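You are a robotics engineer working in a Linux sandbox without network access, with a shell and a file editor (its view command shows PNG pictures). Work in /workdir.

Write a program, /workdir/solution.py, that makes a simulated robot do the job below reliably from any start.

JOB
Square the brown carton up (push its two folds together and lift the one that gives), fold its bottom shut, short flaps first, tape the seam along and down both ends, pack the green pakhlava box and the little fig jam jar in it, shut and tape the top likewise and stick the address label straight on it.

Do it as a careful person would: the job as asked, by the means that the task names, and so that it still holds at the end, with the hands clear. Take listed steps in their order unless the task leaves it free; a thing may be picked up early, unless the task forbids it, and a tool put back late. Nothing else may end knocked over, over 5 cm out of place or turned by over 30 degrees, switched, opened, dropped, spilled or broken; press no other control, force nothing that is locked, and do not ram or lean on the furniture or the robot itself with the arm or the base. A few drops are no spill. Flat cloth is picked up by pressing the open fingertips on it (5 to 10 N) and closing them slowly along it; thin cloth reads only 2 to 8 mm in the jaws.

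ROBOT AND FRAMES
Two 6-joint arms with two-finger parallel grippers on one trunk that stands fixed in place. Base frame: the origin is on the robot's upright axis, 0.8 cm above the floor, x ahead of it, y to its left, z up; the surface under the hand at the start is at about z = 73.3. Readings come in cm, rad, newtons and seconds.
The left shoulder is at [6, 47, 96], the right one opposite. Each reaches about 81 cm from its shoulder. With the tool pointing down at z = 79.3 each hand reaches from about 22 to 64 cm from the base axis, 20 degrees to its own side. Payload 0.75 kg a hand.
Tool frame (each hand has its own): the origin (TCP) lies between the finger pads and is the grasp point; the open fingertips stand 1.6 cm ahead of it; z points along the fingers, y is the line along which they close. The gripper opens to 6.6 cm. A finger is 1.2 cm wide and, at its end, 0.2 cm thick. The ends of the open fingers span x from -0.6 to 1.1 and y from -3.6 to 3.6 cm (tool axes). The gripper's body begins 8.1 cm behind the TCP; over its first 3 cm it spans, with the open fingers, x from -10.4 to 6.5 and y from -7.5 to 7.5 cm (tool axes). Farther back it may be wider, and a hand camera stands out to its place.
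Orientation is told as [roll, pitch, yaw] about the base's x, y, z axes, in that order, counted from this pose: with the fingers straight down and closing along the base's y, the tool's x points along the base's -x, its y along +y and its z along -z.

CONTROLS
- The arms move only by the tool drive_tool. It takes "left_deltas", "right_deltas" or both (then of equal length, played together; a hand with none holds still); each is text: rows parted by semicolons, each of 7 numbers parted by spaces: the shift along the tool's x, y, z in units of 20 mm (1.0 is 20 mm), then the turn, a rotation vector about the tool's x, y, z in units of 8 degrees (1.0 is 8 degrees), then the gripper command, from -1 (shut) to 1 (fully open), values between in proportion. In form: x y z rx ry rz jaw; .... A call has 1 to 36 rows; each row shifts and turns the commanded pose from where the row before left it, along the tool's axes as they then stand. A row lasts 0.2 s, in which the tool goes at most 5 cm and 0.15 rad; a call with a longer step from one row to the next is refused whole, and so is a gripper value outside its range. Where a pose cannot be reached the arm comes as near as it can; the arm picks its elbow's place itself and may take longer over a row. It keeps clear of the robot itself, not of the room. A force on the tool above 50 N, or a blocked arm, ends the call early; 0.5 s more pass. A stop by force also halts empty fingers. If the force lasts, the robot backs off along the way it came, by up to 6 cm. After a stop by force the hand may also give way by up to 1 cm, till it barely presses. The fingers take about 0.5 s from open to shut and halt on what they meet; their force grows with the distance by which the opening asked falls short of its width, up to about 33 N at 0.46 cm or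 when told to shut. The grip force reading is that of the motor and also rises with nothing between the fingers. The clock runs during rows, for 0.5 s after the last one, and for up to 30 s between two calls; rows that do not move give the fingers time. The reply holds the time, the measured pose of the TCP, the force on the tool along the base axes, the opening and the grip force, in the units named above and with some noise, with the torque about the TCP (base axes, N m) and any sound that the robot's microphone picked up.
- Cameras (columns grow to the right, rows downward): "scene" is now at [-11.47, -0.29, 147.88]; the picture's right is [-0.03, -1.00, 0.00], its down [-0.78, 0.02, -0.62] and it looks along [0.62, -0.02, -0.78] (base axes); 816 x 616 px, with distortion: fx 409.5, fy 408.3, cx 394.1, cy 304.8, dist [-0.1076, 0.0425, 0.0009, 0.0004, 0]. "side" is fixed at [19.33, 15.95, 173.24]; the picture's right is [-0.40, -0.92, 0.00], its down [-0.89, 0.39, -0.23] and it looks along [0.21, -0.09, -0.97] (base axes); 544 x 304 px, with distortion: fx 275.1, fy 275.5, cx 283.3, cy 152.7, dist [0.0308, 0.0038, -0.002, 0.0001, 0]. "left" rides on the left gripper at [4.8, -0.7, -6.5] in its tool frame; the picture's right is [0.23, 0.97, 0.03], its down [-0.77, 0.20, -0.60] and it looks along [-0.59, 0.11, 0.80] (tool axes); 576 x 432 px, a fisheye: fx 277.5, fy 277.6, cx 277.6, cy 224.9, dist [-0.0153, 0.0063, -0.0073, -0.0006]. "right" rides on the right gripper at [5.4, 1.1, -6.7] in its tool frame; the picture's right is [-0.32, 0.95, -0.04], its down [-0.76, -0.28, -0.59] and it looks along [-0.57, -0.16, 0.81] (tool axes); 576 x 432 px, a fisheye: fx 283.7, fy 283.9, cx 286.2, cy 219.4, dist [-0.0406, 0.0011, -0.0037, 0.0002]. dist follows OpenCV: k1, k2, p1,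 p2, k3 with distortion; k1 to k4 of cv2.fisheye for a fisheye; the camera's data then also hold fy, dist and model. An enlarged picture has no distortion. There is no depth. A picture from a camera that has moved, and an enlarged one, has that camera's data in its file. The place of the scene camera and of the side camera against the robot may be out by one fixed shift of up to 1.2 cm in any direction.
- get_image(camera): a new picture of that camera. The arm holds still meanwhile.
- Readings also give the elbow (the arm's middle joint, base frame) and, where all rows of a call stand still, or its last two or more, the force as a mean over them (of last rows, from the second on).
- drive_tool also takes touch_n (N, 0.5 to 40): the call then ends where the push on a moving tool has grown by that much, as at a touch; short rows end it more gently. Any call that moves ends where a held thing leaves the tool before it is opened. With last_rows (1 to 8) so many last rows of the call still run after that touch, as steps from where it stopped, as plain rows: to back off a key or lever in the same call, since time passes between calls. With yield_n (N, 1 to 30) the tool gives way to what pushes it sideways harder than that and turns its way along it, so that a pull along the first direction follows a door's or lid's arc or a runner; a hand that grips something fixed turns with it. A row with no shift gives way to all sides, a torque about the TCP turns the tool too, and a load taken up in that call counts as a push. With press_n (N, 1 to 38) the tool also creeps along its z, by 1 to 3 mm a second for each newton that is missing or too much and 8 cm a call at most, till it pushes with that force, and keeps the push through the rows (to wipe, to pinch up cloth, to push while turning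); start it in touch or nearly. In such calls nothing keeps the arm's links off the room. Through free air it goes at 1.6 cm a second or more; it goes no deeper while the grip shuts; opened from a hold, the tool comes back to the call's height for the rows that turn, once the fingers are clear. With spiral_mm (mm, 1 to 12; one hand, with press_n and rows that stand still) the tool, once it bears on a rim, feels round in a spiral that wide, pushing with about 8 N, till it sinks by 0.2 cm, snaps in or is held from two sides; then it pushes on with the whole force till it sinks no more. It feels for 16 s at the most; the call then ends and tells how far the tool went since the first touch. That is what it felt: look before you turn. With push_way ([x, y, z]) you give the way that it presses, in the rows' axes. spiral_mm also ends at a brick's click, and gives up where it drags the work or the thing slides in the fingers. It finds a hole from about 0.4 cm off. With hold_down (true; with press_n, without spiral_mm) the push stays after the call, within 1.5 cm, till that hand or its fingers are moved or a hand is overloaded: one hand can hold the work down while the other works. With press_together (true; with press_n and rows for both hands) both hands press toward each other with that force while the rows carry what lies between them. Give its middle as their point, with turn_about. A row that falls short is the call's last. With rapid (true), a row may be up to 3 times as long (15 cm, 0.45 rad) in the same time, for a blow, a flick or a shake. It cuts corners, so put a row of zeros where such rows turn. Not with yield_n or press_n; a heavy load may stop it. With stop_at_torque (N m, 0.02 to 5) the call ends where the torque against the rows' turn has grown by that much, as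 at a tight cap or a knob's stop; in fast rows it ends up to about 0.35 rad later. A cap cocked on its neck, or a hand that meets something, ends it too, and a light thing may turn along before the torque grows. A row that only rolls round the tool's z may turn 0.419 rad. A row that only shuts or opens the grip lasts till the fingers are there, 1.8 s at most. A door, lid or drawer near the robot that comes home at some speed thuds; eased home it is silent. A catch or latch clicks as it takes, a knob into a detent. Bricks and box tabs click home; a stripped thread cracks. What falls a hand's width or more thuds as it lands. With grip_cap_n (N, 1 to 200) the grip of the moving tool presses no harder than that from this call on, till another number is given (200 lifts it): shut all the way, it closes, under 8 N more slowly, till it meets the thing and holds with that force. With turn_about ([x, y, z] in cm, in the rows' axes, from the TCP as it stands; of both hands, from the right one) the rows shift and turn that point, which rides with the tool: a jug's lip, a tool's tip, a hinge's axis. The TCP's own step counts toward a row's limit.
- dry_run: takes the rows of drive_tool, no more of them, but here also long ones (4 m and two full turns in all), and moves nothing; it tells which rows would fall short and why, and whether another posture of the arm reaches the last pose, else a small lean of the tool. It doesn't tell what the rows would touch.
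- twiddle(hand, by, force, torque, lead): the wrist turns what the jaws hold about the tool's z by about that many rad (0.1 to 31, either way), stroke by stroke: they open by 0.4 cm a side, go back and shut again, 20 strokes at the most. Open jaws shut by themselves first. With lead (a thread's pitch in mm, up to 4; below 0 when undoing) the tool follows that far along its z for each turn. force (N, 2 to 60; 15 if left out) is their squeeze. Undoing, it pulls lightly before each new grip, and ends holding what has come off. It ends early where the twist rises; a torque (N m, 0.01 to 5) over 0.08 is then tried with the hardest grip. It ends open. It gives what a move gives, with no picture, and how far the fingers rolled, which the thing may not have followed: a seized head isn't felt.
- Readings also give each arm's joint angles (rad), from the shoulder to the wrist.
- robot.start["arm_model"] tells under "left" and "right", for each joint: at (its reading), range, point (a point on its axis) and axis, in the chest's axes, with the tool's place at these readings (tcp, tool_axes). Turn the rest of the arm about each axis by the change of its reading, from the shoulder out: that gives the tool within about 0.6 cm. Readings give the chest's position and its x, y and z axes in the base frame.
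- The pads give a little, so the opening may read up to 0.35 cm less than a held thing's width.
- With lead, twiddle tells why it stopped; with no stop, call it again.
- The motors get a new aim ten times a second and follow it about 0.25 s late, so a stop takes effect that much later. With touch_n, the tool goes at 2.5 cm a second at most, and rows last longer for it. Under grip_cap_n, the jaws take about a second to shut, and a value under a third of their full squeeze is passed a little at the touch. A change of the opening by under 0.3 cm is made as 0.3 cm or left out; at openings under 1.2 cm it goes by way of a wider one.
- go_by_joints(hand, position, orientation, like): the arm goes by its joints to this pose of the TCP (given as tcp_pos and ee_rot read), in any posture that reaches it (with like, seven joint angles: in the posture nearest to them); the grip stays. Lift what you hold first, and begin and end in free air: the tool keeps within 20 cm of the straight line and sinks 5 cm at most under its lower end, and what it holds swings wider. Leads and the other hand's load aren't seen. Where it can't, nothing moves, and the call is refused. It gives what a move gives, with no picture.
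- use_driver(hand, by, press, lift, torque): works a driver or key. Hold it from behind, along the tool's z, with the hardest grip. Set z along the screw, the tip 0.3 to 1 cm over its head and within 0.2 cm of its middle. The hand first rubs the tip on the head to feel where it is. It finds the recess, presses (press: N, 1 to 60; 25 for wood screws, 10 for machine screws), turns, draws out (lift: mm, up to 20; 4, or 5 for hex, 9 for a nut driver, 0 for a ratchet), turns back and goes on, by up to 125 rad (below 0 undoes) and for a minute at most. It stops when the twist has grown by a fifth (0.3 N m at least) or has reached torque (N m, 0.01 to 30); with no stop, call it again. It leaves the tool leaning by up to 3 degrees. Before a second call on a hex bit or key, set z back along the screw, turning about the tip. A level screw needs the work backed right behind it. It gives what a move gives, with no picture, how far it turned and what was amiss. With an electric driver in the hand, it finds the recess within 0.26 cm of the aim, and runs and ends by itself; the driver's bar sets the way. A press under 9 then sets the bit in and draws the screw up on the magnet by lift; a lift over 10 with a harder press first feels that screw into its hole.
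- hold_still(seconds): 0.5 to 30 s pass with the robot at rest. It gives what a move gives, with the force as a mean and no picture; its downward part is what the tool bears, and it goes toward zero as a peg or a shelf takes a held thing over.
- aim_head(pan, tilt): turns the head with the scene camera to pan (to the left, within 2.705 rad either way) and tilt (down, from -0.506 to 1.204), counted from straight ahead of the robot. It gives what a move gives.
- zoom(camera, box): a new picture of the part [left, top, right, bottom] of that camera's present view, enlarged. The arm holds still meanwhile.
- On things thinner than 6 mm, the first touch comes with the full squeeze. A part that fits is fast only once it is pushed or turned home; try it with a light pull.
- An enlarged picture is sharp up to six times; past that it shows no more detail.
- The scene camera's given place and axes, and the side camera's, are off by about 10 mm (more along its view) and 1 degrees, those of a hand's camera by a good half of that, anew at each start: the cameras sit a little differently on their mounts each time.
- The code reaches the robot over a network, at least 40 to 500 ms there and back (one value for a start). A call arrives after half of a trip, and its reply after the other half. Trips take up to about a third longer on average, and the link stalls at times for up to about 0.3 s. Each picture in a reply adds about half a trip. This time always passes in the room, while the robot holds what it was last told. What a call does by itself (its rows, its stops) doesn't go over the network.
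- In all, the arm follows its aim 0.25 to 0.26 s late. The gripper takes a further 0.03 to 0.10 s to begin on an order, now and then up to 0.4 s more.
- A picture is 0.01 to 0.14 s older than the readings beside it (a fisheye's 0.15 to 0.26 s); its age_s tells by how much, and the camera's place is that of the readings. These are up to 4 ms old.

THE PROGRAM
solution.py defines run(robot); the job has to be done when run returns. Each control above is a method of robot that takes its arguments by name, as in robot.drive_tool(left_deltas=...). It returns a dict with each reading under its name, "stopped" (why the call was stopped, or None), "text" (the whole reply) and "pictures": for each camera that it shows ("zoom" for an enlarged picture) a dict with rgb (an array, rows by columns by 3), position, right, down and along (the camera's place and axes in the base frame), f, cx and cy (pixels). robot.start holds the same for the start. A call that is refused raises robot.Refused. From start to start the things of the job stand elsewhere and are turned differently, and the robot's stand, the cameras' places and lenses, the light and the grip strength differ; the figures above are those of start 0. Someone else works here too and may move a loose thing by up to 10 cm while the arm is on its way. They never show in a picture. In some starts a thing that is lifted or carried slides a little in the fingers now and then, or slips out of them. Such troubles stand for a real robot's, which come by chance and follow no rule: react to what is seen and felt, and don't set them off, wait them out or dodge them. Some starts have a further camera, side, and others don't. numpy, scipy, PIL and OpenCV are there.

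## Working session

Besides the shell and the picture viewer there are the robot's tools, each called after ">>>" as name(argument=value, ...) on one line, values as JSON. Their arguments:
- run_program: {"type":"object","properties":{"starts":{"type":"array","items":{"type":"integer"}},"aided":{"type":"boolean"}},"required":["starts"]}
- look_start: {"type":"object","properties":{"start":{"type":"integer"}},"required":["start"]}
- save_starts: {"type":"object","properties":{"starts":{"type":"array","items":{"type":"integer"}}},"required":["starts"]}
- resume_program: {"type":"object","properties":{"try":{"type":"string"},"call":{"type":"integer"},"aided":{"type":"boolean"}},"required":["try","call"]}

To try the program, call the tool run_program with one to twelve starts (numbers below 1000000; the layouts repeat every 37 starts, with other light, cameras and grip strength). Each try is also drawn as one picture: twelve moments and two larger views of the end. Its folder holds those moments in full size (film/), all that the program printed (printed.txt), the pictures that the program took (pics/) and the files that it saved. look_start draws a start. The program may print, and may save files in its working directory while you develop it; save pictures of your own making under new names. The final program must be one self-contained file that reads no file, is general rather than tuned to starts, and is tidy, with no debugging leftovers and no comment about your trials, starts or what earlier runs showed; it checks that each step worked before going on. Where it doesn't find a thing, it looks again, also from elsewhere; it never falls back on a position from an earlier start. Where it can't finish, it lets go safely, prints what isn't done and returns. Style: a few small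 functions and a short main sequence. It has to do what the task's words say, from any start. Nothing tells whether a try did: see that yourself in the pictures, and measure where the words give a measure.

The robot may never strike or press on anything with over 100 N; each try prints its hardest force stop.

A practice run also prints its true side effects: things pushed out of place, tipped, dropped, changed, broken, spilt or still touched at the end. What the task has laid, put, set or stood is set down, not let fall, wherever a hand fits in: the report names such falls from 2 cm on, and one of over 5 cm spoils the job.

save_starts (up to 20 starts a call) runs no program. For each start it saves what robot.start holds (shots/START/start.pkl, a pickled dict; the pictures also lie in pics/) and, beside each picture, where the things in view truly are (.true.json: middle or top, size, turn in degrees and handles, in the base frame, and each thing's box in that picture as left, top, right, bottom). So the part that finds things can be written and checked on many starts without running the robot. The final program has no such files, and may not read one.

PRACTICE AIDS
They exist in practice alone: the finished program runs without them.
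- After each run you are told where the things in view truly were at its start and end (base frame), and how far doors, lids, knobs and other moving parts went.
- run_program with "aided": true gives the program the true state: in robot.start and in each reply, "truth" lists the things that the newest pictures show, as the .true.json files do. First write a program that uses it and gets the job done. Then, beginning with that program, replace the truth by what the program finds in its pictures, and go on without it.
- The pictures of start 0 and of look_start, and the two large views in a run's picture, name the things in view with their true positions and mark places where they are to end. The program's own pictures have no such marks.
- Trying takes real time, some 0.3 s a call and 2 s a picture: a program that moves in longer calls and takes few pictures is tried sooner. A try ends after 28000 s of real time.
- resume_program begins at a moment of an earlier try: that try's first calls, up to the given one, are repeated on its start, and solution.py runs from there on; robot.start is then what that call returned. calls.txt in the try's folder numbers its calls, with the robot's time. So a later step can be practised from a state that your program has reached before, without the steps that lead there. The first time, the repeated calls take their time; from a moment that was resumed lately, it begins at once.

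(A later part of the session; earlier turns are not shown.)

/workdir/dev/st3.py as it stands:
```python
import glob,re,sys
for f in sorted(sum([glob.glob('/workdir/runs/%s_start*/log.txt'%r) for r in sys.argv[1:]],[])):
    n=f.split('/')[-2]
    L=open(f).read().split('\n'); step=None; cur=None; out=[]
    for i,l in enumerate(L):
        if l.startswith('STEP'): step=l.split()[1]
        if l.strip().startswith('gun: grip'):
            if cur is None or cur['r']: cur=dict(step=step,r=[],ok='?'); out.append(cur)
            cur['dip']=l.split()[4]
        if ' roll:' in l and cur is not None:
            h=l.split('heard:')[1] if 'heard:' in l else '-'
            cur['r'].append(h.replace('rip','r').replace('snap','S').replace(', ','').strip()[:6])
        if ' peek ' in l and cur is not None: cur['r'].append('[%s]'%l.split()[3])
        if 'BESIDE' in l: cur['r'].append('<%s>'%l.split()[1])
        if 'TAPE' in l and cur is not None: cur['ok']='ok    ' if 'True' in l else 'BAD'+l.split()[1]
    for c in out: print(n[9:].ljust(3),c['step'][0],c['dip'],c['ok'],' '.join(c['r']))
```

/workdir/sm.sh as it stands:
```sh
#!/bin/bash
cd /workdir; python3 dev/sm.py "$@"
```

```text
truly, at the start (base frame, cm): brown carton middle [37.3, 1.8, 74.3], turned -82.0 degrees; green pakhlava box middle [32.4, 34.6, 75.9], turned -5.0 degrees; brown carton inside top [32.8, 1.1, 82.0], turned -82.0 degrees; little fig jam jar middle [36.2, 23.3, 76.8], turned -109.0 degrees; address label middle [51.3, 27.8, 81.7], turned -69.0 degrees; brown carton left bottom flap middle [28.3, 4.0, 75.0], turned to 0.0 degrees (shut 90.0, open 0.0); brown carton front bottom flap middle [28.5, 0.5, 74.3], turned to 0.0 degrees (shut 90.0, open 0.0); brown carton left wall middle [36.8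, 5.3, 75.0], turned to 2.0 degrees (shut 90.0, open 0.0); brown carton back bottom flap middle [30.6, -14.3, 75.3], turned to 0.0 degrees (shut 90.0, open 0.0); brown carton back wall middle [39.4, -13.1, 75.3], turned to 178.0 degrees (shut 90.0, open 0.0); brown carton left top flap middle [45.2, 6.5, 75.0], turned to 0.0 degrees (shut 90.0, open 0.0); brown carton front top flap middle [46.0, 3.0, 74.3], turned to 0.0 degrees (shut 90.0, open 0.0); label feeder middle [53.8, 28.7, 77.9], turned -69.0 degrees; brown carton back top flap middle [48.2, -11.8, 75.3], turned to 0.0 degrees (shut 90.0, open 0.0)
truly, at the end (base frame, cm): brown carton middle [49.4, -7.5, 79.4], turned -56.0 degrees; green pakhlava box middle [41.4, -9.1, 76.5], turned -56.0 degrees; brown carton inside top [43.0, -11.8, 75.0], turned -56.0 degrees; little fig jam jar middle [47.2, -17.5, 77.5], turned -120.0 degrees; address label middle [45.1, -11.1, 84.7], turned -147.0 degrees; brown carton right top flap middle [47.1, -17.9, 84.1], turned to 90.0 degrees (shut 90.0, open 0.0); red tape gun middle [49.5, -39.7, 77.1], turned 75.0 degrees; label feeder middle [53.8, 28.7, 77.9], turned -69.0 degrees; brown carton back top flap middle [39.8, -14.0, 84.5], turned to 90.2 degrees (shut 90.0, open 0.0); brown carton right wall middle [49.3, -21.1, 79.4], turned to 89.9 degrees (shut 90.0, open 0.0); brown carton back wall middle [36.7, -16.1, 79.4], turned to 90.1 degrees (shut 90.0, open 0.0); brown carton front top flap middle [46.2, -9.6, 84.5], turned to 90.3 degrees (shut 90.0, open 0.0); brown carton left top flap middle [38.9, -5.7, 84.1], turned to 90.0 degrees (shut 90.0, open 0.0); brown carton back bottom flap middle [39.8, -14.0, 74.3], turned to 90.0 degrees (shut 90.0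, open 0.0); brown carton front bottom flap middle [46.2, -9.6, 74.3], turned to 90.0 degrees (shut 90.0, open 0.0); brown carton left wall middle [36.8, -2.5, 79.4], turned to 89.9 degrees (shut 90.0, open 0.0)
truly, parts that move: brown carton left bottom flap turns from 90 (shut) to 0 (open) degrees: 0 at the start, 0 to 115.2 on the way, 89.7 at the end; brown carton front bottom flap turns from 90 (shut) to 0 (open) degrees: 0 at the start, -0.1 to 90.3 on the way, 90 at the end; brown carton left wall turns from 90 (shut) to 0 (open) degrees: 2 at the start, 2 to 135 on the way, 89.9 at the end; brown carton back bottom flap turns from 90 (shut) to 0 (open) degrees: 0 at the start, -0.6 to 90.3 on the way, 90 at the end; brown carton back wall turns from 90 (shut) to 0 (open) degrees: 178 at the start, 45 to 178 on the way, 90.1 at the end; brown carton left top flap turns from 90 (shut) to 0 (open) degrees: 0 at the start, 0 to 116.7 on the way, 90 at the end; brown carton front top flap turns from 90 (shut) to 0 (open) degrees: 0 at the start, -36.6 to 90.3 on the way, 90.3 at the end; brown carton back top flap turns from 90 (shut) to 0 (open) degrees: 0 at the start, -34.1 to 90.3 on the way, 90.2 at the end

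start 89: the program ran to its end; ended at 1084 s after 425 calls; force stops 0; side effects: none; picture: runs/125_start89/film.png
truly, at the start (base frame, cm): brown carton middle [44.9, -9.4, 73.5], turned -78.0 degrees; green pakhlava box middle [34.9, 31.1, 75.1], turned 1.0 degrees; brown carton inside top [40.5, -10.4, 81.2], turned -78.0 degrees; little fig jam jar middle [40.9, 22.6, 75.8], turned -119.0 degrees; address label middle [51.7, 26.5, 80.9], turned -94.0 degrees; brown carton left bottom flap middle [35.8, -7.8, 74.2], turned to 0.0 degrees (shut 90.0, open 0.0); brown carton front bottom flap middle [36.2, -11.3, 73.5], turned to 0.0 degrees (shut 90.0, open 0.0); label feeder middle [54.3, 26.3, 77.1], turned -94.0 degrees; brown carton left wall middle [44.1, -6.0, 74.2], turned to 2.0 degrees (shut 90.0, open 0.0); brown carton back bottom flap middle [39.4, -26.0, 74.5], turned to 0.0 degrees (shut 90.0, open 0.0); brown carton left top flap middle [52.4, -4.2, 74.2], turned to 0.0 degrees (shut 90.0, open 0.0); brown carton front top flap middle [53.5, -7.5, 73.5], turned to 0.0 degrees (shut 90.0, open 0.0); brown carton back wall middle [48.1, -24.1, 74.5], turned to 178.0 degrees (shut 90.0, open 0.0); brown carton back top flap middle [56.7, -22.2, 74.5], turned to 0.0 degrees (shut 90.0, open 0.0)
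truly, at the end (base frame, cm): brown carton middle [49.6, -6.4, 78.6], turned -55.0 degrees; green pakhlava box middle [41.5, -7.9, 75.8], turned -56.0 degrees; brown carton inside top [43.3, -10.7, 74.2], turned -55.0 degrees; little fig jam jar middle [47.4, -16.9, 76.5], turned -146.0 degrees; address label middle [45.8, -10.0, 83.9], turned -145.0 degrees; brown carton right top flap middle [47.5, -16.8, 83.3], turned to 90.0 degrees (shut 90.0, open 0.0); label feeder middle [54.3, 26.3, 77.1], turned -94.0 degrees; red tape gun middle [53.5, -43.6, 76.3], turned 48.0 degrees; brown carton back top flap middle [40.1, -12.9, 83.7], turned to 90.2 degrees (shut 90.0, open 0.0); brown carton right wall middle [49.6, -19.9, 78.6], turned to 90.0 degrees (shut 90.0, open 0.0); brown carton back wall middle [37.0, -15.1, 78.6], turned to 90.0 degrees (shut 90.0, open 0.0); brown carton front top flap middle [46.5, -8.5, 83.7], turned to 90.3 degrees (shut 90.0, open 0.0); brown carton left top flap middle [39.1, -4.7, 83.3], turned to 90.0 degrees (shut 90.0, open 0.0); brown carton back bottom flap middle [40.1, -12.9, 73.5], turned to 90.0 degrees (shut 90.0, open 0.0); brown carton left wall middle [36.9, -1.5, 78.6], turned to 90.0 degrees (shut 90.0, open 0.0); brown carton front bottom flap middle [46.5, -8.5, 73.5], turned to 90.0 degrees (shut 90.0, open 0.0)
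truly, parts that move: brown carton left bottom flap turns from 90 (shut) to 0 (open) degrees: 0 at the start, 0 to 117.8 on the way, 89.7 at the end; brown carton front bottom flap turns from 90 (shut) to 0 (open) degrees: 0 at the start, -6.7 to 90.3 on the way, 90 at the end; brown carton left wall turns from 90 (shut) to 0 (open) degrees: 2 at the start, 2 to 135 on the way, 90 at the end; brown carton back bottom flap turns from 90 (shut) to 0 (open) degrees: 0 at the start, -5.5 to 90.3 on the way, 90 at the end; brown carton left top flap turns from 90 (shut) to 0 (open) degrees: 0 at the start, 0 to 115.8 on the way, 90 at the end; brown carton front top flap turns from 90 (shut) to 0 (open) degrees: 0 at the start, -37.8 to 90.3 on the way, 90.3 at the end; brown carton back wall turns from 90 (shut) to 0 (open) degrees: 178 at the start, 45 to 178 on the way, 90 at the end; brown carton back top flap turns from 90 (shut) to 0 (open) degrees: 0 at the start, -32.7 to 90.3 on the way, 90.2 at the end

start 79: the program ran to its end; ended at 1109 s after 455 calls; force stops 0; side effects: none; picture: runs/125_start79/film.png
truly, at the start (base frame, cm): brown carton middle [35.6, -4.4, 74.5], turned -66.0 degrees; green pakhlava box middle [35.6, 29.4, 76.1], turned 17.0 degrees; brown carton inside top [31.5, -6.2, 82.2], turned -66.0 degrees; little fig jam jar middle [32.7, 19.1, 76.9], turned -69.0 degrees; address label middle [50.8, 26.9, 81.9], turned -98.0 degrees; label feeder middle [53.3, 26.6, 78.1], turned -98.0 degrees; brown carton left bottom flap middle [26.4, -4.7, 75.2], turned to 0.0 degrees (shut 90.0, open 0.0); brown carton front bottom flap middle [27.5, -8.0, 74.5], turned to 0.0 degrees (shut 90.0, open 0.0); brown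 carton left wall middle [34.1, -1.2, 75.2], turned to 2.0 degrees (shut 90.0, open 0.0); brown carton left top flap middle [41.9, 2.3, 75.2], turned to 0.0 degrees (shut 90.0, open 0.0); brown carton back bottom flap middle [33.6, -21.7, 75.5], turned to 0.0 degrees (shut 90.0, open 0.0); brown carton back wall middle [41.7, -18.1, 75.5], turned to 178.0 degrees (shut 90.0, open 0.0); brown carton front top flap middle [43.7, -0.8, 74.5], turned to 0.0 degrees (shut 90.0, open 0.0); brown carton back top flap middle [49.8, -14.4, 75.5], turned to 0.0 degrees (shut 90.0, open 0.0)
truly, at the end (base frame, cm): brown carton middle [45.7, -7.6, 79.6], turned -56.0 degrees; green pakhlava box middle [37.6, -9.2, 76.8], turned -56.0 degrees; brown carton inside top [39.3, -11.9, 75.2], turned -56.0 degrees; little fig jam jar middle [43.4, -17.6, 77.7], turned -81.0 degrees; address label middle [41.6, -11.1, 84.9], turned -145.0 degrees; brown carton right top flap middle [43.4, -18.0, 84.3], turned to 90.0 degrees (shut 90.0, open 0.0); red tape gun middle [46.0, -46.5, 77.3], turned 86.0 degrees; label feeder middle [53.3, 26.6, 78.1], turned -98.0 degrees; brown carton right wall middle [45.5, -21.2, 79.6], turned to 89.8 degrees (shut 90.0, open 0.0); brown carton back top flap middle [36.1, -14.0, 84.7], turned to 90.3 degrees (shut 90.0, open 0.0); brown carton front top flap middle [42.5, -9.7, 84.7], turned to 90.3 degrees (shut 90.0, open 0.0); brown carton back wall middle [32.9, -16.2, 79.6], turned to 90.2 degrees (shut 90.0, open 0.0); brown carton right bottom flap middle [43.4, -18.0, 74.9], turned to 89.7 degrees (shut 90.0, open 0.0); brown carton left top flap middle [35.2, -5.8, 84.3], turned to 90.0 degrees (shut 90.0, open 0.0); brown carton back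 bottom flap middle [36.1, -14.0, 74.5], turned to 90.0 degrees (shut 90.0, open 0.0); brown carton front bottom flap middle [42.5, -9.7, 74.5], turned to 90.0 degrees (shut 90.0, open 0.0)
truly, parts that move: brown carton left bottom flap turns from 90 (shut) to 0 (open) degrees: 0 at the start, 0 to 113.6 on the way, 89.7 at the end; brown carton front bottom flap turns from 90 (shut) to 0 (open) degrees: 0 at the start, -2.8 to 90.3 on the way, 90 at the end; brown carton left wall turns from 90 (shut) to 0 (open) degrees: 2 at the start, 2 to 135 on the way, 89.8 at the end; brown carton left top flap turns from 90 (shut) to 0 (open) degrees: 0 at the start, 0 to 117.2 on the way, 90 at the end; brown carton back bottom flap turns from 90 (shut) to 0 (open) degrees: 0 at the start, -0.7 to 90.3 on the way, 90 at the end; brown carton back wall turns from 90 (shut) to 0 (open) degrees: 178 at the start, 45 to 178 on the way, 90.2 at the end; brown carton front top flap turns from 90 (shut) to 0 (open) degrees: 0 at the start, -39.9 to 90.3 on the way, 90.3 at the end; brown carton back top flap turns from 90 (shut) to 0 (open) degrees: 0 at the start, -33.1 to 90.3 on the way, 90.3 at the end

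start 82: the program ran to its end; ended at 984 s after 413 calls; force stops 0; side effects: none; picture: runs/125_start82/film.png
truly, at the start (base frame, cm): brown carton middle [39.8, -3.8, 74.9], turned -88.0 degrees; green pakhlava box middle [36.9, 37.9, 76.3], turned 15.0 degrees; brown carton inside top [35.3, -4.0, 82.6], turned -88.0 degrees; little fig jam jar middle [32.2, 27.2, 77.4], turned -66.0 degrees; address label middle [50.0, 28.7, 82.3], turned -108.0 degrees; brown carton left bottom flap middle [31.1, -0.6, 75.6], turned to 0.0 degrees (shut 90.0, open 0.0); brown carton left wall middle [39.6, -0.3, 75.6], turned to 2.0 degrees (shut 90.0, open 0.0); brown carton front bottom flap middle [30.9, -4.1, 74.9], turned to 0.0 degrees (shut 90.0, open 0.0); brown carton left top flap middle [48.1, 0.0, 75.6], turned to 0.0 degrees (shut 90.0, open 0.0); brown carton front top flap middle [48.6, -3.5, 74.9], turned to 0.0 degrees (shut 90.0, open 0.0); brown carton back bottom flap middle [31.4, -19.1, 75.8], turned to 0.0 degrees (shut 90.0, open 0.0); brown carton back wall middle [40.3, -18.8, 75.8], turned to 178.0 degrees (shut 90.0, open 0.0); brown carton back top flap middle [49.2, -18.4, 75.8], turned to 0.0 degrees (shut 90.0, open 0.0); label feeder middle [52.5, 27.9, 78.5], turned -108.0 degrees; red tape gun middle [43.3, -40.4, 77.6], turned 52.0 degrees; carton leaflet middle [74.1, -2.1, 88.0], turned -82.0 degrees
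truly, at the end (base frame, cm): brown carton middle [46.1, -4.7, 80.0], turned -52.0 degrees; green pakhlava box middle [38.4, -6.7, 77.0], turned -52.0 degrees; brown carton inside top [40.1, -9.4, 75.5], turned -52.0 degrees; little fig jam jar middle [45.0, -15.0, 78.1], turned 19.0 degrees; address label middle [42.8, -8.1, 85.3], turned -141.0 degrees; red tape gun middle [43.2, -40.4, 77.6], turned 53.0 degrees; label feeder middle [52.5, 27.9, 78.5], turned -108.0 degrees; brown carton right top flap middle [44.6, -15.2, 84.7], turned to 90.0 degrees (shut 90.0, open 0.0); brown carton right wall middle [46.9, -18.2, 80.0], turned to 90.5 degrees (shut 90.0, open 0.0); brown carton back top flap middle [36.9, -11.7, 85.0], turned to 90.2 degrees (shut 90.0, open 0.0); brown carton back wall middle [33.9, -14.0, 80.0], turned to 89.5 degrees (shut 90.0, open 0.0); brown carton front top flap middle [43.1, -7.1, 85.0], turned to 90.3 degrees (shut 90.0, open 0.0); brown carton left top flap middle [35.5, -3.6, 84.7], turned to 90.0 degrees (shut 90.0, open 0.0); brown carton left wall middle [33.1, -0.6, 80.0], turned to 90.5 degrees (shut 90.0, open 0.0); brown carton back bottom flap middle [36.9, -11.7, 74.9], turned to 90.0 degrees (shut 90.0, open 0.0)
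truly, parts that move: brown carton left bottom flap turns from 90 (shut) to 0 (open) degrees: 0 at the start, 0 to 115.2 on the way, 89.7 at the end; brown carton left wall turns from 90 (shut) to 0 (open) degrees: 2 at the start, 2 to 135 on the way, 90.5 at the end; brown carton front bottom flap turns from 90 (shut) to 0 (open) degrees: 0 at the start, -1.5 to 90.3 on the way, 90 at the end; brown carton left top flap turns from 90 (shut) to 0 (open) degrees: 0 at the start, 0 to 116 on the way, 90 at the end; brown carton front top flap turns from 90 (shut) to 0 (open) degrees: 0 at the start, -41 to 90.3 on the way, 90.3 at the end; brown carton back bottom flap turns from 90 (shut) to 0 (open) degrees: 0 at the start, -1.5 to 90.3 on the way, 90 at the end; brown carton back wall turns from 90 (shut) to 0 (open) degrees: 178 at the start, 45 to 178 on the way, 89.5 at the end; brown carton back top flap turns from 90 (shut) to 0 (open) degrees: 0 at the start, -35.6 to 90.3 on the way, 90.2 at the end

start 85: the program ran to its end; ended at 1198 s after 432 calls; force stops 0; side effects: none; picture: runs/125_start85/film.png
truly, at the start (base frame, cm): brown carton middle [46.3, -9.0, 73.3], turned -101.0 degrees; green pakhlava box middle [44.0, 29.9, 74.7], turned -10.0 degrees; brown carton inside top [41.9, -8.1, 81.0], turned -101.0 degrees; little fig jam jar middle [44.6, 20.8, 75.6], turned -114.0 degrees; address label middle [59.9, 21.0, 80.6], turned -87.0 degrees; brown carton front bottom flap middle [37.6, -7.2, 73.3], turned to 0.0 degrees (shut 90.0, open 0.0); brown carton left bottom flap middle [38.7, -3.9, 73.9], turned to 0.0 degrees (shut 90.0, open 0.0); brown carton left wall middle [47.0, -5.5, 73.9], turned to 2.0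 degrees (shut 90.0, open 0.0); brown carton back bottom flap middle [34.6, -21.9, 74.2], turned to 0.0 degrees (shut 90.0, open 0.0); brown carton back wall middle [43.3, -23.7, 74.2], turned to 178.0 degrees (shut 90.0, open 0.0); brown carton front top flap middle [55.0, -10.7, 73.3], turned to 0.0 degrees (shut 90.0, open 0.0); brown carton left top flap middle [55.3, -7.2, 73.9], turned to 0.0 degrees (shut 90.0, open 0.0); brown carton back top flap middle [52.0, -25.4, 74.2], turned to 0.0 degrees (shut 90.0, open 0.0); label feeder middle [62.5, 21.1, 76.9], turned -87.0 degrees; red tape gun middle [50.8, -43.7, 76.0], turned -40.0 degrees
truly, at the end (base frame, cm): brown carton middle [49.3, -7.9, 78.4], turned -53.0 degrees; green pakhlava box middle [41.4, -9.6, 75.4], turned -52.0 degrees; brown carton inside top [43.2, -12.5, 73.9], turned -53.0 degrees; little fig jam jar middle [47.7, -17.9, 76.4], turned -119.0 degrees; address label middle [45.3, -11.4, 83.6], turned -142.0 degrees; brown carton right top flap middle [47.7, -18.3, 83.0], turned to 90.0 degrees (shut 90.0, open 0.0); brown carton back top flap middle [40.1, -14.7, 83.4], turned to 90.2 degrees (shut 90.0, open 0.0); red tape gun middle [50.9, -44.1, 76.0], turned -40.0 degrees; brown carton right wall middle [49.9, -21.4, 78.4], turned to 90.5 degrees (shut 90.0, open 0.0); brown carton back wall middle [37.0, -17.0, 78.4], turned to 89.5 degrees (shut 90.0, open 0.0); brown carton front top flap middle [46.3, -10.2, 83.4], turned to 90.3 degrees (shut 90.0, open 0.0); label feeder middle [62.5, 21.1, 76.9], turned -87.0 degrees; brown carton left top flap middle [38.7, -6.6, 83.0], turned to 90.0 degrees (shut 90.0, open 0.0); brown carton back bottom flap middle [40.1, -14.7,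 73.3], turned to 90.0 degrees (shut 90.0, open 0.0); brown carton front bottom flap middle [46.3, -10.2, 73.3], turned to 90.0 degrees (shut 90.0, open 0.0); brown carton left wall middle [36.4, -3.5, 78.4], turned to 90.5 degrees (shut 90.0, open 0.0)
truly, parts that move: brown carton front bottom flap turns from 90 (shut) to 0 (open) degrees: 0 at the start, -2.3 to 90.3 on the way, 90 at the end; brown carton left bottom flap turns from 90 (shut) to 0 (open) degrees: 0 at the start, 0 to 114.3 on the way, 89.7 at the end; brown carton left wall turns from 90 (shut) to 0 (open) degrees: 2 at the start, 2 to 135 on the way, 90.5 at the end; brown carton back bottom flap turns from 90 (shut) to 0 (open) degrees: 0 at the start, -1.8 to 90.3 on the way, 90 at the end; brown carton back wall turns from 90 (shut) to 0 (open) degrees: 178 at the start, 45 to 178 on the way, 89.5 at the end; brown carton front top flap turns from 90 (shut) to 0 (open) degrees: 0 at the start, -36.5 to 90.3 on the way, 90.3 at the end; brown carton left top flap turns from 90 (shut) to 0 (open) degrees: 0 at the start, 0 to 117.7 on the way, 90 at the end; brown carton back top flap turns from 90 (shut) to 0 (open) degrees: 0 at the start, -32.7 to 90.3 on the way, 90.2 at the end

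start 83: the program ran to its end; ended at 1056 s after 421 calls; force stops 0; side effects: none; picture: runs/125_start83/film.png
truly, at the start (base frame, cm): brown carton middle [42.7, -6.4, 73.5], turned -105.0 degrees; green pakhlava box middle [35.9, 32.4, 75.0], turned 25.0 degrees; brown carton inside top [38.4, -5.2, 81.2], turned -105.0 degrees; little fig jam jar middle [33.4, 21.2, 75.8], turned -84.0 degrees; address label middle [49.7, 30.7, 80.8], turned -91.0 degrees; brown carton left bottom flap middle [35.4, -0.8, 74.1], turned to 0.0 degrees (shut 90.0, open 0.0); brown carton front bottom flap middle [34.1, -4.1, 73.5], turned to 0.0 degrees (shut 90.0, open 0.0); brown carton left wall middle [43.6, -3.0, 74.1], turned to 2.0 degrees (shut 90.0, open 0.0); brown carton back bottom flap middle [30.3, -18.6, 74.4], turned to 0.0 degrees (shut 90.0, open 0.0); brown carton left top flap middle [51.8, -5.2, 74.1], turned to 0.0 degrees (shut 90.0, open 0.0); brown carton back wall middle [38.8, -20.8, 74.4], turned to 178.0 degrees (shut 90.0, open 0.0); brown carton front top flap middle [51.3, -8.7, 73.5], turned to 0.0 degrees (shut 90.0, open 0.0); label feeder middle [52.3, 30.7, 77.1], turned -91.0 degrees; brown carton back top flap middle [47.4, -23.1, 74.4], turned to 0.0 degrees (shut 90.0, open 0.0)
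truly, at the end (base frame, cm): brown carton middle [49.4, -9.0, 78.6], turned -56.0 degrees; green pakhlava box middle [41.7, -10.6, 75.7], turned -56.0 degrees; brown carton inside top [43.0, -13.3, 74.1], turned -56.0 degrees; little fig jam jar middle [47.3, -19.0, 76.5], turned -19.0 degrees; address label middle [45.9, -12.6, 83.8], turned -145.0 degrees; brown carton right top flap middle [47.2, -19.4, 83.2], turned to 90.0 degrees (shut 90.0, open 0.0); label feeder middle [52.3, 30.7, 77.1], turned -91.0 degrees; red tape gun middle [47.0, -43.3, 76.2], turned -19.0 degrees; brown carton back top flap middle [39.8, -15.5, 83.6], turned to 90.2 degrees (shut 90.0, open 0.0); brown carton right wall middle [49.3, -22.6, 78.6], turned to 90.2 degrees (shut 90.0, open 0.0); brown carton back wall middle [36.6, -17.6, 78.6], turned to 89.8 degrees (shut 90.0, open 0.0); brown carton front top flap middle [46.2, -11.2, 83.6], turned to 90.3 degrees (shut 90.0, open 0.0); brown carton left top flap middle [38.8, -7.2, 83.2], turned to 90.0 degrees (shut 90.0, open 0.0); brown carton back bottom flap middle [39.8, -15.5, 73.5], turned to 90.0 degrees (shut 90.0, open 0.0); brown carton front bottom flap middle [46.2, -11.2, 73.5], turned to 90.0 degrees (shut 90.0, open 0.0); brown carton left wall middle [36.7, -4.1, 78.6], turned to 90.2 degrees (shut 90.0, open 0.0)
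truly, parts that move: brown carton left bottom flap turns from 90 (shut) to 0 (open) degrees: 0 at the start, 0 to 117.6 on the way, 89.7 at the end; brown carton front bottom flap turns from 90 (shut) to 0 (open) degrees: 0 at the start, 0 to 90.3 on the way, 90 at the end; brown carton left wall turns from 90 (shut) to 0 (open) degrees: 2 at the start, 2 to 135 on the way, 90.2 at the end; brown carton back bottom flap turns from 90 (shut) to 0 (open) degrees: 0 at the start, -0.4 to 90.3 on the way, 90 at the end; brown carton left top flap turns from 90 (shut) to 0 (open) degrees: 0 at the start, 0 to 117.4 on the way, 90 at the end; brown carton back wall turns from 90 (shut) to 0 (open) degrees: 178 at the start, 45 to 178 on the way, 89.8 at the end; brown carton front top flap turns from 90 (shut) to 0 (open) degrees: 0 at the start, -36.6 to 90.3 on the way, 90.3 at the end; brown carton back top flap turns from 90 (shut) to 0 (open) degrees: 0 at the start, -36.4 to 90.3 on the way, 90.2 at the end

start 88: the program ran to its end; ended at 935 s after 399 calls; force stops 0; side effects: none; picture: runs/125_start88/film.png
truly, at the start (base frame, cm): brown carton middle [39.8, -10.5, 75.1], turned -86.0 degrees; green pakhlava box middle [32.1, 34.8, 76.6], turned -40.0 degrees; brown carton inside top [35.3, -10.8, 82.8], turned -86.0 degrees; little fig jam jar middle [36.2, 17.4, 77.6], turned -115.0 degrees; address label middle [49.2, 23.6, 82.5], turned -67.0 degrees; brown carton left bottom flap middle [31.0, -7.6, 75.8], turned to 0.0 degrees (shut 90.0, open 0.0); brown carton front bottom flap middle [30.9, -11.2, 75.1], turned to 0.0 degrees (shut 90.0, open 0.0); brown carton left wall middle [39.5, -7.0, 75.8], turned to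 2.0 degrees (shut 90.0, open 0.0); brown carton left top flap middle [48.0, -6.3, 75.8], turned to 0.0 degrees (shut 90.0, open 0.0); brown carton back bottom flap middle [32.1, -26.1, 76.0], turned to 0.0 degrees (shut 90.0, open 0.0); brown carton front top flap middle [48.6, -9.8, 75.1], turned to 0.0 degrees (shut 90.0, open 0.0); brown carton back wall middle [40.9, -25.4, 76.0], turned to 178.0 degrees (shut 90.0, open 0.0); brown carton back top flap middle [49.8, -24.7, 76.0], turned to 0.0 degrees (shut 90.0, open 0.0); label feeder middle [51.6, 24.6, 78.7], turned -67.0 degrees
truly, at the end (base frame, cm): brown carton middle [44.7, -5.9, 80.2], turned -53.0 degrees; green pakhlava box middle [36.7, -7.8, 77.2], turned -52.0 degrees; brown carton inside top [38.5, -10.5, 75.7], turned -53.0 degrees; little fig jam jar middle [43.0, -16.0, 78.3], turned -137.0 degrees; address label middle [41.4, -9.7, 85.5], turned -139.0 degrees; label feeder middle [51.6, 24.6, 78.7], turned -67.0 degrees; brown carton right top flap middle [43.0, -16.4, 84.9], turned to 90.0 degrees (shut 90.0, open 0.0); red tape gun middle [53.0, -47.8, 77.8], turned 72.0 degrees; brown carton right wall middle [45.3, -19.5, 80.2], turned to 89.7 degrees (shut 90.0, open 0.0); brown carton back top flap middle [35.5, -12.9, 85.2], turned to 90.2 degrees (shut 90.0, open 0.0); brown carton back wall middle [32.4, -15.2, 80.2], turned to 90.3 degrees (shut 90.0, open 0.0); brown carton front top flap middle [41.6, -8.2, 85.2], turned to 90.3 degrees (shut 90.0, open 0.0); brown carton left top flap middle [34.1, -4.6, 84.9], turned to 90.0 degrees (shut 90.0, open 0.0); brown carton back bottom flap middle [35.5, -12.9, 75.1], turned to 90.0 degrees (shut 90.0, open 0.0); brown carton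 left wall middle [31.8, -1.6, 80.2], turned to 89.7 degrees (shut 90.0, open 0.0)
truly, parts that move: brown carton left bottom flap turns from 90 (shut) to 0 (open) degrees: 0 at the start, 0 to 115.5 on the way, 89.7 at the end; brown carton front bottom flap turns from 90 (shut) to 0 (open) degrees: 0 at the start, 0 to 90.3 on the way, 90 at the end; brown carton left wall turns from 90 (shut) to 0 (open) degrees: 2 at the start, 2 to 135 on the way, 89.7 at the end; brown carton left top flap turns from 90 (shut) to 0 (open) degrees: 0 at the start, 0 to 117.3 on the way, 90 at the end; brown carton back bottom flap turns from 90 (shut) to 0 (open) degrees: 0 at the start, -0.7 to 90.3 on the way, 90 at the end; brown carton front top flap turns from 90 (shut) to 0 (open) degrees: 0 at the start, -44.6 to 90.3 on the way, 90.3 at the end; brown carton back wall turns from 90 (shut) to 0 (open) degrees: 178 at the start, 45 to 178 on the way, 90.3 at the end; brown carton back top flap turns from 90 (shut) to 0 (open) degrees: 0 at the start, -34.1 to 90.3 on the way, 90.2 at the end

start 84: the program ran to its end; ended at 1096 s after 410 calls; force stops 0; side effects: none; picture: runs/125_start84/film.png
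truly, at the start (base frame, cm): brown carton middle [39.6, -3.4, 74.8], turned -69.0 degrees; green pakhlava box middle [35.1, 33.6, 76.3], turned -26.0 degrees; brown carton inside top [35.4, -5.0, 82.5], turned -69.0 degrees; little fig jam jar middle [33.6, 25.4, 77.3], turned -101.0 degrees; address label middle [53.6, 29.5, 82.2], turned -85.0 degrees; brown carton left wall middle [38.4, -0.1, 75.5], turned to 2.0 degrees (shut 90.0, open 0.0); brown carton left bottom flap middle [30.4, -3.1, 75.5], turned to 0.0 degrees (shut 90.0, open 0.0); brown carton front bottom flap middle [31.3, -6.5, 74.8], turned to 0.0 degrees (shut 90.0, open 0.0); brown carton left top flap middle [46.3, 2.9, 75.5], turned to 0.0 degrees (shut 90.0, open 0.0); brown carton front top flap middle [47.9, -0.3, 74.8], turned to 0.0 degrees (shut 90.0, open 0.0); label feeder middle [56.2, 29.7, 78.4], turned -85.0 degrees; brown carton back wall middle [44.9, -17.5, 75.7], turned to 178.0 degrees (shut 90.0, open 0.0); brown carton back bottom flap middle [36.6, -20.6, 75.7], turned to 0.0 degrees (shut 90.0, open 0.0); brown carton back top flap middle [53.2, -14.3, 75.7], turned to 0.0 degrees (shut 90.0, open 0.0)
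truly, at the end (base frame, cm): brown carton middle [46.3, -6.6, 79.9], turned -54.0 degrees; green pakhlava box middle [38.2, -8.5, 76.9], turned -54.0 degrees; brown carton inside top [40.2, -11.1, 75.4], turned -54.0 degrees; little fig jam jar middle [43.9, -16.4, 78.0], turned -35.0 degrees; address label middle [42.6, -10.7, 85.1], turned -142.0 degrees; brown carton right top flap middle [44.5, -17.0, 84.6], turned to 90.0 degrees (shut 90.0, open 0.0); label feeder middle [56.2, 29.7, 78.4], turned -85.0 degrees; brown carton right wall middle [46.8, -20.1, 79.9], turned to 90.3 degrees (shut 90.0, open 0.0); brown carton back top flap middle [37.0, -13.4, 84.9], turned to 90.2 degrees (shut 90.0, open 0.0); red tape gun middle [55.2, -42.3, 77.6], turned 31.0 degrees; brown carton back wall middle [33.9, -15.6, 79.9], turned to 89.7 degrees (shut 90.0, open 0.0); brown carton front top flap middle [43.3, -8.8, 84.9], turned to 90.3 degrees (shut 90.0, open 0.0); brown carton left top flap middle [35.7, -5.2, 84.6], turned to 90.0 degrees (shut 90.0, open 0.0); brown carton back bottom flap middle [37.0, -13.4, 74.8], turned to 90.0 degrees (shut 90.0, open 0.0); brown carton left wall middle [33.5, -2.1, 79.9], turned to 90.3 degrees (shut 90.0, open 0.0); brown carton front bottom flap middle [43.3, -8.8, 74.8], turned to 90.0 degrees (shut 90.0, open 0.0)
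truly, parts that move: brown carton left wall turns from 90 (shut) to 0 (open) degrees: 2 at the start, 2 to 135 on the way, 90.3 at the end; brown carton left bottom flap turns from 90 (shut) to 0 (open) degrees: 0 at the start, 0 to 117.3 on the way, 89.7 at the end; brown carton front bottom flap turns from 90 (shut) to 0 (open) degrees: 0 at the start, -1.2 to 90.3 on the way, 90 at the end; brown carton left top flap turns from 90 (shut) to 0 (open) degrees: 0 at the start, 0 to 117.2 on the way, 90 at the end; brown carton front top flap turns from 90 (shut) to 0 (open) degrees: 0 at the start, -38.3 to 90.3 on the way, 90.3 at the end; brown carton back wall turns from 90 (shut) to 0 (open) degrees: 178 at the start, 45 to 178 on the way, 89.7 at the end; brown carton back bottom flap turns from 90 (shut) to 0 (open) degrees: 0 at the start, -0.8 to 90.3 on the way, 90 at the end; brown carton back top flap turns from 90 (shut) to 0 (open) degrees: 0 at the start, -34 to 90.3 on the way, 90.2 at the end

start 124: the program ran to its end; ended at 995 s after 427 calls; force stops 0; side effects: none; picture: runs/125_start124/film.png
truly, at the start (base frame, cm): brown carton middle [47.1, -12.5, 74.9], turned -80.0 degrees; green pakhlava box middle [45.2, 28.7, 76.5], turned -8.0 degrees; brown carton inside top [42.7, -13.3, 82.6], turned -80.0 degrees; little fig jam jar middle [46.3, 12.4, 77.3], turned -119.0 degrees; address label middle [58.4, 23.8, 82.2], turned -89.0 degrees; brown carton left bottom flap middle [38.1, -10.6, 75.6], turned to 0.0 degrees (shut 90.0, open 0.0); brown carton front bottom flap middle [38.4, -14.1, 74.9], turned to 0.0 degrees (shut 90.0, open 0.0); brown carton left wall middle [46.5, -9.1, 75.6], turned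 to 2.0 degrees (shut 90.0, open 0.0); brown carton back bottom flap middle [41.0, -28.9, 75.8], turned to 0.0 degrees (shut 90.0, open 0.0); brown carton left top flap middle [54.9, -7.6, 75.6], turned to 0.0 degrees (shut 90.0, open 0.0); brown carton front top flap middle [55.9, -11.0, 74.9], turned to 0.0 degrees (shut 90.0, open 0.0); brown carton back wall middle [49.8, -27.3, 75.8], turned to 178.0 degrees (shut 90.0, open 0.0); brown carton back top flap middle [58.5, -25.7, 75.8], turned to 0.0 degrees (shut 90.0, open 0.0); label feeder middle [61.0, 23.8, 78.5], turned -89.0 degrees
truly, at the end (base frame, cm): brown carton middle [48.9, -9.3, 80.0], turned -59.0 degrees; green pakhlava box middle [41.2, -10.0, 77.2], turned -59.0 degrees; brown carton inside top [42.4, -13.3, 75.5], turned -59.0 degrees; little fig jam jar middle [46.7, -20.3, 78.0], turned -86.0 degrees; address label middle [44.7, -13.1, 85.2], turned -149.0 degrees; brown carton right top flap middle [46.2, -19.5, 84.6], turned to 90.0 degrees (shut 90.0, open 0.0); brown carton back top flap middle [39.0, -15.2, 85.0], turned to 90.2 degrees (shut 90.0, open 0.0); brown carton right wall middle [48.1, -22.8, 80.0], turned to 90.1 degrees (shut 90.0, open 0.0); brown carton back wall middle [35.8, -17.2, 80.0], turned to 89.9 degrees (shut 90.0, open 0.0); brown carton front top flap middle [45.7, -11.3, 85.0], turned to 90.3 degrees (shut 90.0, open 0.0); label feeder middle [60.9, 23.8, 78.5], turned -89.0 degrees; red tape gun middle [56.1, -52.0, 77.6], turned -14.0 degrees; brown carton left top flap middle [38.5, -7.0, 84.6], turned to 90.0 degrees (shut 90.0, open 0.0); brown carton back bottom flap middle [39.0, -15.2, 74.9], turned to 90.0 degrees (shut 90.0, open 0.0); brown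 carton front bottom flap middle [45.7, -11.3, 74.9], turned to 90.0 degrees (shut 90.0, open 0.0); brown carton left wall middle [36.5, -3.7, 80.0], turned to 90.1 degrees (shut 90.0, open 0.0)
truly, parts that move: brown carton left bottom flap turns from 90 (shut) to 0 (open) degrees: 0 at the start, 0 to 112.1 on the way, 89.7 at the end; brown carton front bottom flap turns from 90 (shut) to 0 (open) degrees: 0 at the start, -8.9 to 90.3 on the way, 90 at the end; brown carton left wall turns from 90 (shut) to 0 (open) degrees: 2 at the start, 2 to 135 on the way, 90.1 at the end; brown carton back bottom flap turns from 90 (shut) to 0 (open) degrees: 0 at the start, -8 to 90.3 on the way, 90 at the end; brown carton left top flap turns from 90 (shut) to 0 (open) degrees: 0 at the start, 0 to 117.5 on the way, 90 at the end; brown carton front top flap turns from 90 (shut) to 0 (open) degrees: 0 at the start, -40 to 90.3 on the way, 90.3 at the end; brown carton back wall turns from 90 (shut) to 0 (open) degrees: 178 at the start, 45 to 178 on the way, 89.9 at the end; brown carton back top flap turns from 90 (shut) to 0 (open) degrees: 0 at the start, -35 to 90.3 on the way, 90.2 at the end
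```

```bash
cd /workdir; ./sm.sh 125 | cut -c1-260; python3 dev/st3.py 125 | cut -c1-200
```

```text
== 125_start79 work 40.0,-12.0/-56 pack 34.4,-3.7/-56 edge 22.5,-5.0/1 table 74.37 | q b1.7 j1.44 l1.57 g0.86 c1.09 tape 0.2 err b0.5 j0.4 l0.5 g0.5 c4.7
   views t1@106 carton s 0.26; t3@226 carton s 0.64; ttape@385 gun s 0.57; ttape@385 gun s 0.27; ttape@385 gun s 0.18; ttape@387 gun s 0.51; ttape@387 gun s 0.58
   moved t2@216 carton -0.7,-4.5/-0
    no tape at -10; ttape: RETRY the tape does not cover the seam; LABEL 0.2,0.4,0.5 0.95; press: DONE 454 t=1106
== 125_start82 work 40.0,-10.0/-53 pack 34.0,-2.0/-53 edge 23.0,-5.0/-2 table 74.85 | q b1.71 j1.82 l1.57 g1.2 c1.08 tape 0.22 err b0.6 j0.6 l0.9 g0.9 c4.7
   views t1@106 carton s 0.62; t3@229 carton s 0.62
   moved t2@219 carton -0.8,-4.5/-2
    LABEL -0.2,0.4,1.0 0.99; press: DONE 412 t=982
== 125_start83 work 43.0,-14.0/-59 pack 35.8,-2.0/-59 edge 23.4,-5.0/-2 table 73.34 | q b1.34 j1.8 l1.44 g0.88 c1.02 tape 0.21 err b1.0 j0.8 l1.6 g1.5 c4.3
   views t1@111 carton s 0.53; t3@231 carton s 0.66
   moved t2@221 carton -1.1,-4.4/-4; box@255 box 2.8,5.8/-2
    LABEL -0.2,0.9,0.4 0.99; press: DONE 420 t=1052
== 125_start84 work 40.0,-12.0/-56 pack 34.4,-3.7/-56 edge 26.2,-5.0/6 table 74.62 | q b1.55 j1.62 l1.31 g1.21 c0.79 tape 0.24 err b1.1 j1.2 l1.4 g1.0 c5.3
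   views survey@38 label s 0.99; t1@108 carton s 0.59
   moved t2@219 carton -1.2,-4.5/-2; t3@229 carton 1.1,5.0/1
    LABEL 0.3,0.9,0.8 1.00; press: DONE 409 t=1092
== 125_start85 work 43.0,-14.0/-59 pack 35.8,-2.0/-59 edge 30.1,-5.0/-5 table 72.99 | q b1.71 j1.55 l1.54 g1.11 c1.05 tape 0.23 err b0.6 j0.7 l1.3 g0.9 c4.7
   views room@65 gun s 0.58; t1@119 carton s 0.61; t3@246 carton s 0.61; ttape@401 gun s 0.62
   moved t2@236 carton -0.9,-4.2/-0
    LABEL 0.2,0.3,0.1 0.99; press: DONE 431 t=1194
== 125_start88 work 40.0,-12.0/-56 pack 34.4,-3.7/-56 edge 28.4,-5.0/6 table 74.92 | q b1.73 j1.42 l1.48 g1.13 c1.0 tape 0.19 err b1.4 j1.4 l1.5 g1.8 c3.5
   views survey@36 box s 0.39; t1@97 carton s 0.6; t3@217 carton s 0.58
   moved t2@207 carton -1.1,-4.6/-0
    LABEL -0.2,0.8,2.7 0.95; press: DONE 398 t=933
== 125_start89 work 43.0,-14.0/-59 pack 35.8,-2.0/-59 edge 26.2,-5.0/0 table 73.11 | q b1.62 j1.39 l1.57 g1.2 c0.99 tape 0.23 err b0.5 j0.7 l0.8 g1.1 c4.7
   views t1@111 carton s 0.41; t3@234 carton s 0.64
   moved t2@224 carton -1.0,-4.2/1
    LABEL 0.1,0.6,-0.1 1.00; press: DONE 424 t=1081
== 125_start96 work 43.0,-14.0/-59 pack 35.8,-2.0/-59 edge 24.0,-5.0/2 table 74.24 | q b1.55 j1.78 l1.38 g1.22 c0.72 tape 0.2 err b0.7 j0.6 l0.6 g0.8 c5.0
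   views t1@107 carton s 0.62; jar@272 jar s 0.3; jar@273 jar l 1.78
   moved t2@219 carton -1.1,-4.5/0; t3@229 carton 1.1,5.1/3; box@253 box -2.2,5.7/1
    LABEL 0.5,0.4,-2.2 1.00; press: DONE 419 t=1142
== 125_start124 work 43.0,-14.0/-59 pack 36.8,-3.7/-59 edge 31.9,-5.0/1 table 75.07 | q b1.65 j1.14 l1.19 g0.99 c0.94 tape 0.23 err b1.3 j0.9 l1.1 g1.2 c5.3
   views survey@38 label s 0.94; t1@113 carton s 0.58; t3@245 carton s 0.43; jar@284 jar s 0.96; jar@285 jar l 1.14
   moved t2@235 carton -0.4,-5.0/-2
    bshort: RETRY something jams under the left hand; LABEL 0.5,0.9,-1.2 1.00; press: DONE 426 t=993
== 125_start134 work 40.0,-14.0/-56 pack 33.3,-4.1/-56 edge 25.9,-5.0/-4 table 74.43 | q b1.63 j1.35 l1.47 g1.22 c0.71 tape 0.19 err b1.2 j1.1 l1.6 g0.5 c5.5
   views survey@38 label s 0.89; t1@110 carton s 0.61; jar@270 jar s 0.95; jar@272 jar s 0.83; jar@274 jar l 1.58; jar@276 jar s 0.76; jar@277 jar l 1.35
   moved t2@223 carton -1.2,-4.7/-2; t3@233 carton 1.1,4.7/2
    LABEL 0.6,0.9,-1.0 0.96; press: DONE 422 t=1130
== 125_start156 work 40.0,-10.0/-53 pack 34.0,-2.0/-53 edge 23.0,-5.0/-2 table 74.81 | q b1.7 j1.81 l1.57 g1.25 c0.71 tape 0.2 err b0.7 j0.6 l0.9 g0.9 c5.1
   views t1@106 carton s 0.63
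   moved t2@218 carton -0.9,-4.6/-1; t3@228 carton 1.4,5.0/1
    LABEL 0.1,0.5,-0.3 0.95; press: DONE 415 t=1080
== 125_start167 work 43.0,-14.0/-59 pack 35.8,-2.0/-59 edge 22.7,-5.0/1 table 73.02 | q b1.69 j1.51 l1.45 g0.86 c0.78 tape 0.23 err b1.1 j1.4 l1.9 g1.7 c5.5
   views t1@110 carton s 0.67; btape@212 gun s 0.63; btape@212 gun s 0.84; t3@274 carton s 0.59
   moved t2@264 carton -1.2,-4.6/1
    no tape at -10; btape: RETRY the tape does not cover the seam; LABEL 0.2,0.0,-1.4 0.95; press: DONE 459 t=1097
124 b 70 ok     r [12.5,-0.0,-3.7] r [12.6,0.3,-1.1] rr rr [2.6,0.6,1.3] <0.7> rrrr [-8.4,0.3,1.3] <-0.1> rr [-12.7,0.3,-1.2] r [-12.6,0.1,-3.4] rr S -
124 t 73 ok     r [12.6,0.0,-3.8] r [12.6,0.2,-0.9] rr rr [2.6,0.0,1.4] <0.1> rrrr [-7.8,-0.4,1.4] <-0.3> rr [-12.6,0.8,-1.6] rr [-12.5,0.8,-4.1] - S -
134 b 74 ok     r [12.4,-1.1,-3.6] r [12.6,-0.2,-0.8] rr rr [2.3,-0.7,1.3] <-0.4> rrrr [-8.1,-0.7,1.3] <-0.1> rr [-12.6,-0.9,-1.2] rr [-12.6,-1.1,-4.1] - S -
134 t 74 ok     r [12.4,-0.8,-4.0] r [12.5,-0.7,-1.1] rr rr [2.6,0.1,1.4] <0.2> rrrr [-8.1,-0.9,1.3] <-0.4> rr [-12.6,-0.2,-1.7] rr [-12.6,-0.4,-4.1] - S -
156 b 64 ok     r [12.5,0.0,-3.8] rr [12.4,0.3,-1.1] rrr rr [2.6,0.4,1.3] <0.3> rrrr [-7.4,-0.3,1.4] <-0.3> rr [-12.6,-0.5,-1.5] r [-12.7,-0.5,-4.0] rS -
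156 t 40 ok     - [12.7,-0.2,-4.1] rr [12.5,-0.1,-1.3] r rr [3.1,0.3,1.4] <0.4> rrrr [-8.4,-0.1,1.4] <0.0> rr [-13.1,-0.1,-0.8] rr [-13.1,-0.3,-4.2] S -
167 b 41 BAD-10 - [12.7,0.3,-4.8] r [12.5,0.7,-2.2] rrr rr [5.9,-0.1,1.3] <-0.2> rrrr [-6.9,0.3,1.3] <-0.0> Sr [-12.9,1.0,-1.1] rr [-12.9,0.7,-4.7] S -
167 b 41 ok     - [12.4,0.2,-4.7] r [12.4,0.5,-2.2] rrr rr [5.4,0.3,1.3] <0.1> rrrr [-7.1,0.3,1.3] <0.1> rr [-12.8,0.5,-1.5] rr [-12.8,0.3,-4.6] S -
167 t 41 ok     - [12.5,0.0,-4.7] rSrSr [12.4,0.2,-2.1] rrr r [5.4,0.5,1.4] <0.6> rrrr [-7.5,0.3,1.4] <0.3> rr [-12.9,0.0,-1.3] r [-12.9,-0.5,-4.8] SrS -
79  b 68 ok     r [12.3,0.0,-3.8] r [12.7,0.4,-1.2] rr r [2.8,2.1,1.4] <2.1> rrrr [-8.2,0.4,1.2] <0.2> rr [-12.7,0.0,-1.2] rr [-12.8,-0.6,-4.2] - S -
79  t 66 BAD-10 - [12.7,0.6,-4.8] r [12.4,1.3,-1.7] rrr r [6.9,0.1,1.4] <0.2> rrr [-6.8,-0.2,1.5] <0.0> Sr [-12.7,0.9,-2.1] r [-12.6,0.5,-4.3] SrSr S
79  t 52 ok     r [12.7,0.0,-4.6] r [12.4,0.5,-2.0] rrr rr [3.5,1.1,1.4] <1.0> rrrr [-8.5,0.1,1.3] <0.2> rr [-12.6,-0.2,-0.7] r [-12.7,-0.8,-3.6] rr S -
82  b 71 ok     - [12.7,0.3,-3.6] rr [12.7,0.9,-0.7] rr rr [2.3,0.5,1.3] <0.4> rrrr [-8.1,0.1,1.4] <0.1> rr [-12.8,-0.4,-1.2] r [-12.7,-0.4,-4.0] - S -
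82  t 72 ok     r [12.5,0.1,-3.8] r [12.6,0.6,-0.9] rr rr [2.7,0.1,1.4] <0.3> rrrr [-8.1,-0.3,1.4] <-0.2> rr [-12.7,0.3,-1.2] rr [-12.5,0.2,-3.7] r S -
83  b 74 ok     r [12.5,0.0,-3.8] r [12.5,0.6,-1.0] rr rrr [0.4,-0.7,1.4] <-0.7> rrr [-7.9,0.5,1.2] <0.7> rr [-12.5,-0.2,-1.3] rr [-12.6,-0.1,-4.1] - S -
83  t 74 ok     r [12.4,-0.3,-4.0] r [12.6,0.3,-1.2] rr rr [3.4,0.1,1.4] <0.3> rrrr [-7.8,-0.1,1.3] <0.1> rr [-12.6,-0.4,-1.3] rr [-12.5,-0.3,-4.3] - S -
84  b 40 ok     r [12.5,-0.2,-4.0] r [12.6,-0.1,-1.2] rr rr [2.8,0.2,1.4] <0.2> rrrr [-7.6,-0.3,1.3] <-0.0> rr [-13.0,-0.1,-1.6] r [-13.0,-0.2,-4.6] S -
84  t 39 ok     - [12.6,-0.3,-4.2] rr [12.5,-0.2,-1.5] rr rr [3.0,0.2,1.4] <0.4> rrrr [-7.7,-0.3,1.5] <0.0> rr [-13.1,-0.2,-1.2] r [-13.1,-0.4,-4.6] S -
85  b 74 ok     r [12.6,0.0,-4.1] r [12.5,0.6,-1.0] rr rr [2.7,0.4,1.3] <0.5> rrrr [-8.4,0.2,1.2] <0.2> rr [-12.7,0.2,-1.5] rr [-12.6,-0.0,-4.2] - S -
85  t 74 ok     r [12.5,-0.1,-4.2] r [12.4,0.3,-1.3] rr rr [3.1,0.4,1.3] <0.5> rrrr [-8.1,-0.3,1.3] <0.0> rr [-12.7,0.1,-1.5] rr [-12.6,0.1,-4.0] r S -
88  b 62 ok     r [12.6,-0.1,-3.7] r [12.5,-0.2,-1.0] rr rr [3.1,1.3,1.4] <1.0> rrrr [-8.3,-0.2,1.2] <-0.2> rr [-12.5,-0.1,-1.1] rr [-12.6,-0.3,-4.1] - S -
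88  t 64 ok     r [12.4,-0.3,-3.5] r [12.7,0.2,-0.8] rr rr [2.0,-0.3,1.4] <-0.4> rrrrr [-8.7,-0.4,1.3] <0.0> rr [-12.6,-0.8,-1.1] rr [-12.6,-0.8,-3.8] - S -
89  b 74 ok     - [12.4,0.5,-3.7] rr [12.5,1.0,-1.1] rr rrr [2.8,0.6,1.4] <0.8> rrrr [-8.0,-0.3,1.3] <-0.3> rr [-12.7,0.3,-1.7] rr [-12.5,0.4,-4.2] - S -
89  t 73 ok     - [12.4,0.3,-4.3] rr [12.6,0.7,-1.6] r rr [3.3,0.7,1.4] <0.8> rrrr [-7.8,-0.8,1.4] <-0.6> rr [-12.8,0.2,-1.3] rr [-12.7,-0.0,-4.3] - S -
96  b 73 ok     r [12.3,0.2,-4.0] r [12.5,0.6,-1.4] rr rrr [2.8,0.9,1.4] <0.9> rrr [-7.4,-0.7,1.3] <0.0> rr [-12.5,0.0,-1.6] rr [-12.6,0.1,-4.1] S -
96  t 72 ok     r [12.6,0.2,-4.2] r [12.4,0.5,-1.4] rr rr [2.9,0.4,1.5] <0.6> rrrr [-7.6,-0.5,1.3] <-0.2> rr [-12.5,0.4,-1.5] rr [-12.6,0.5,-4.3] - S -
```

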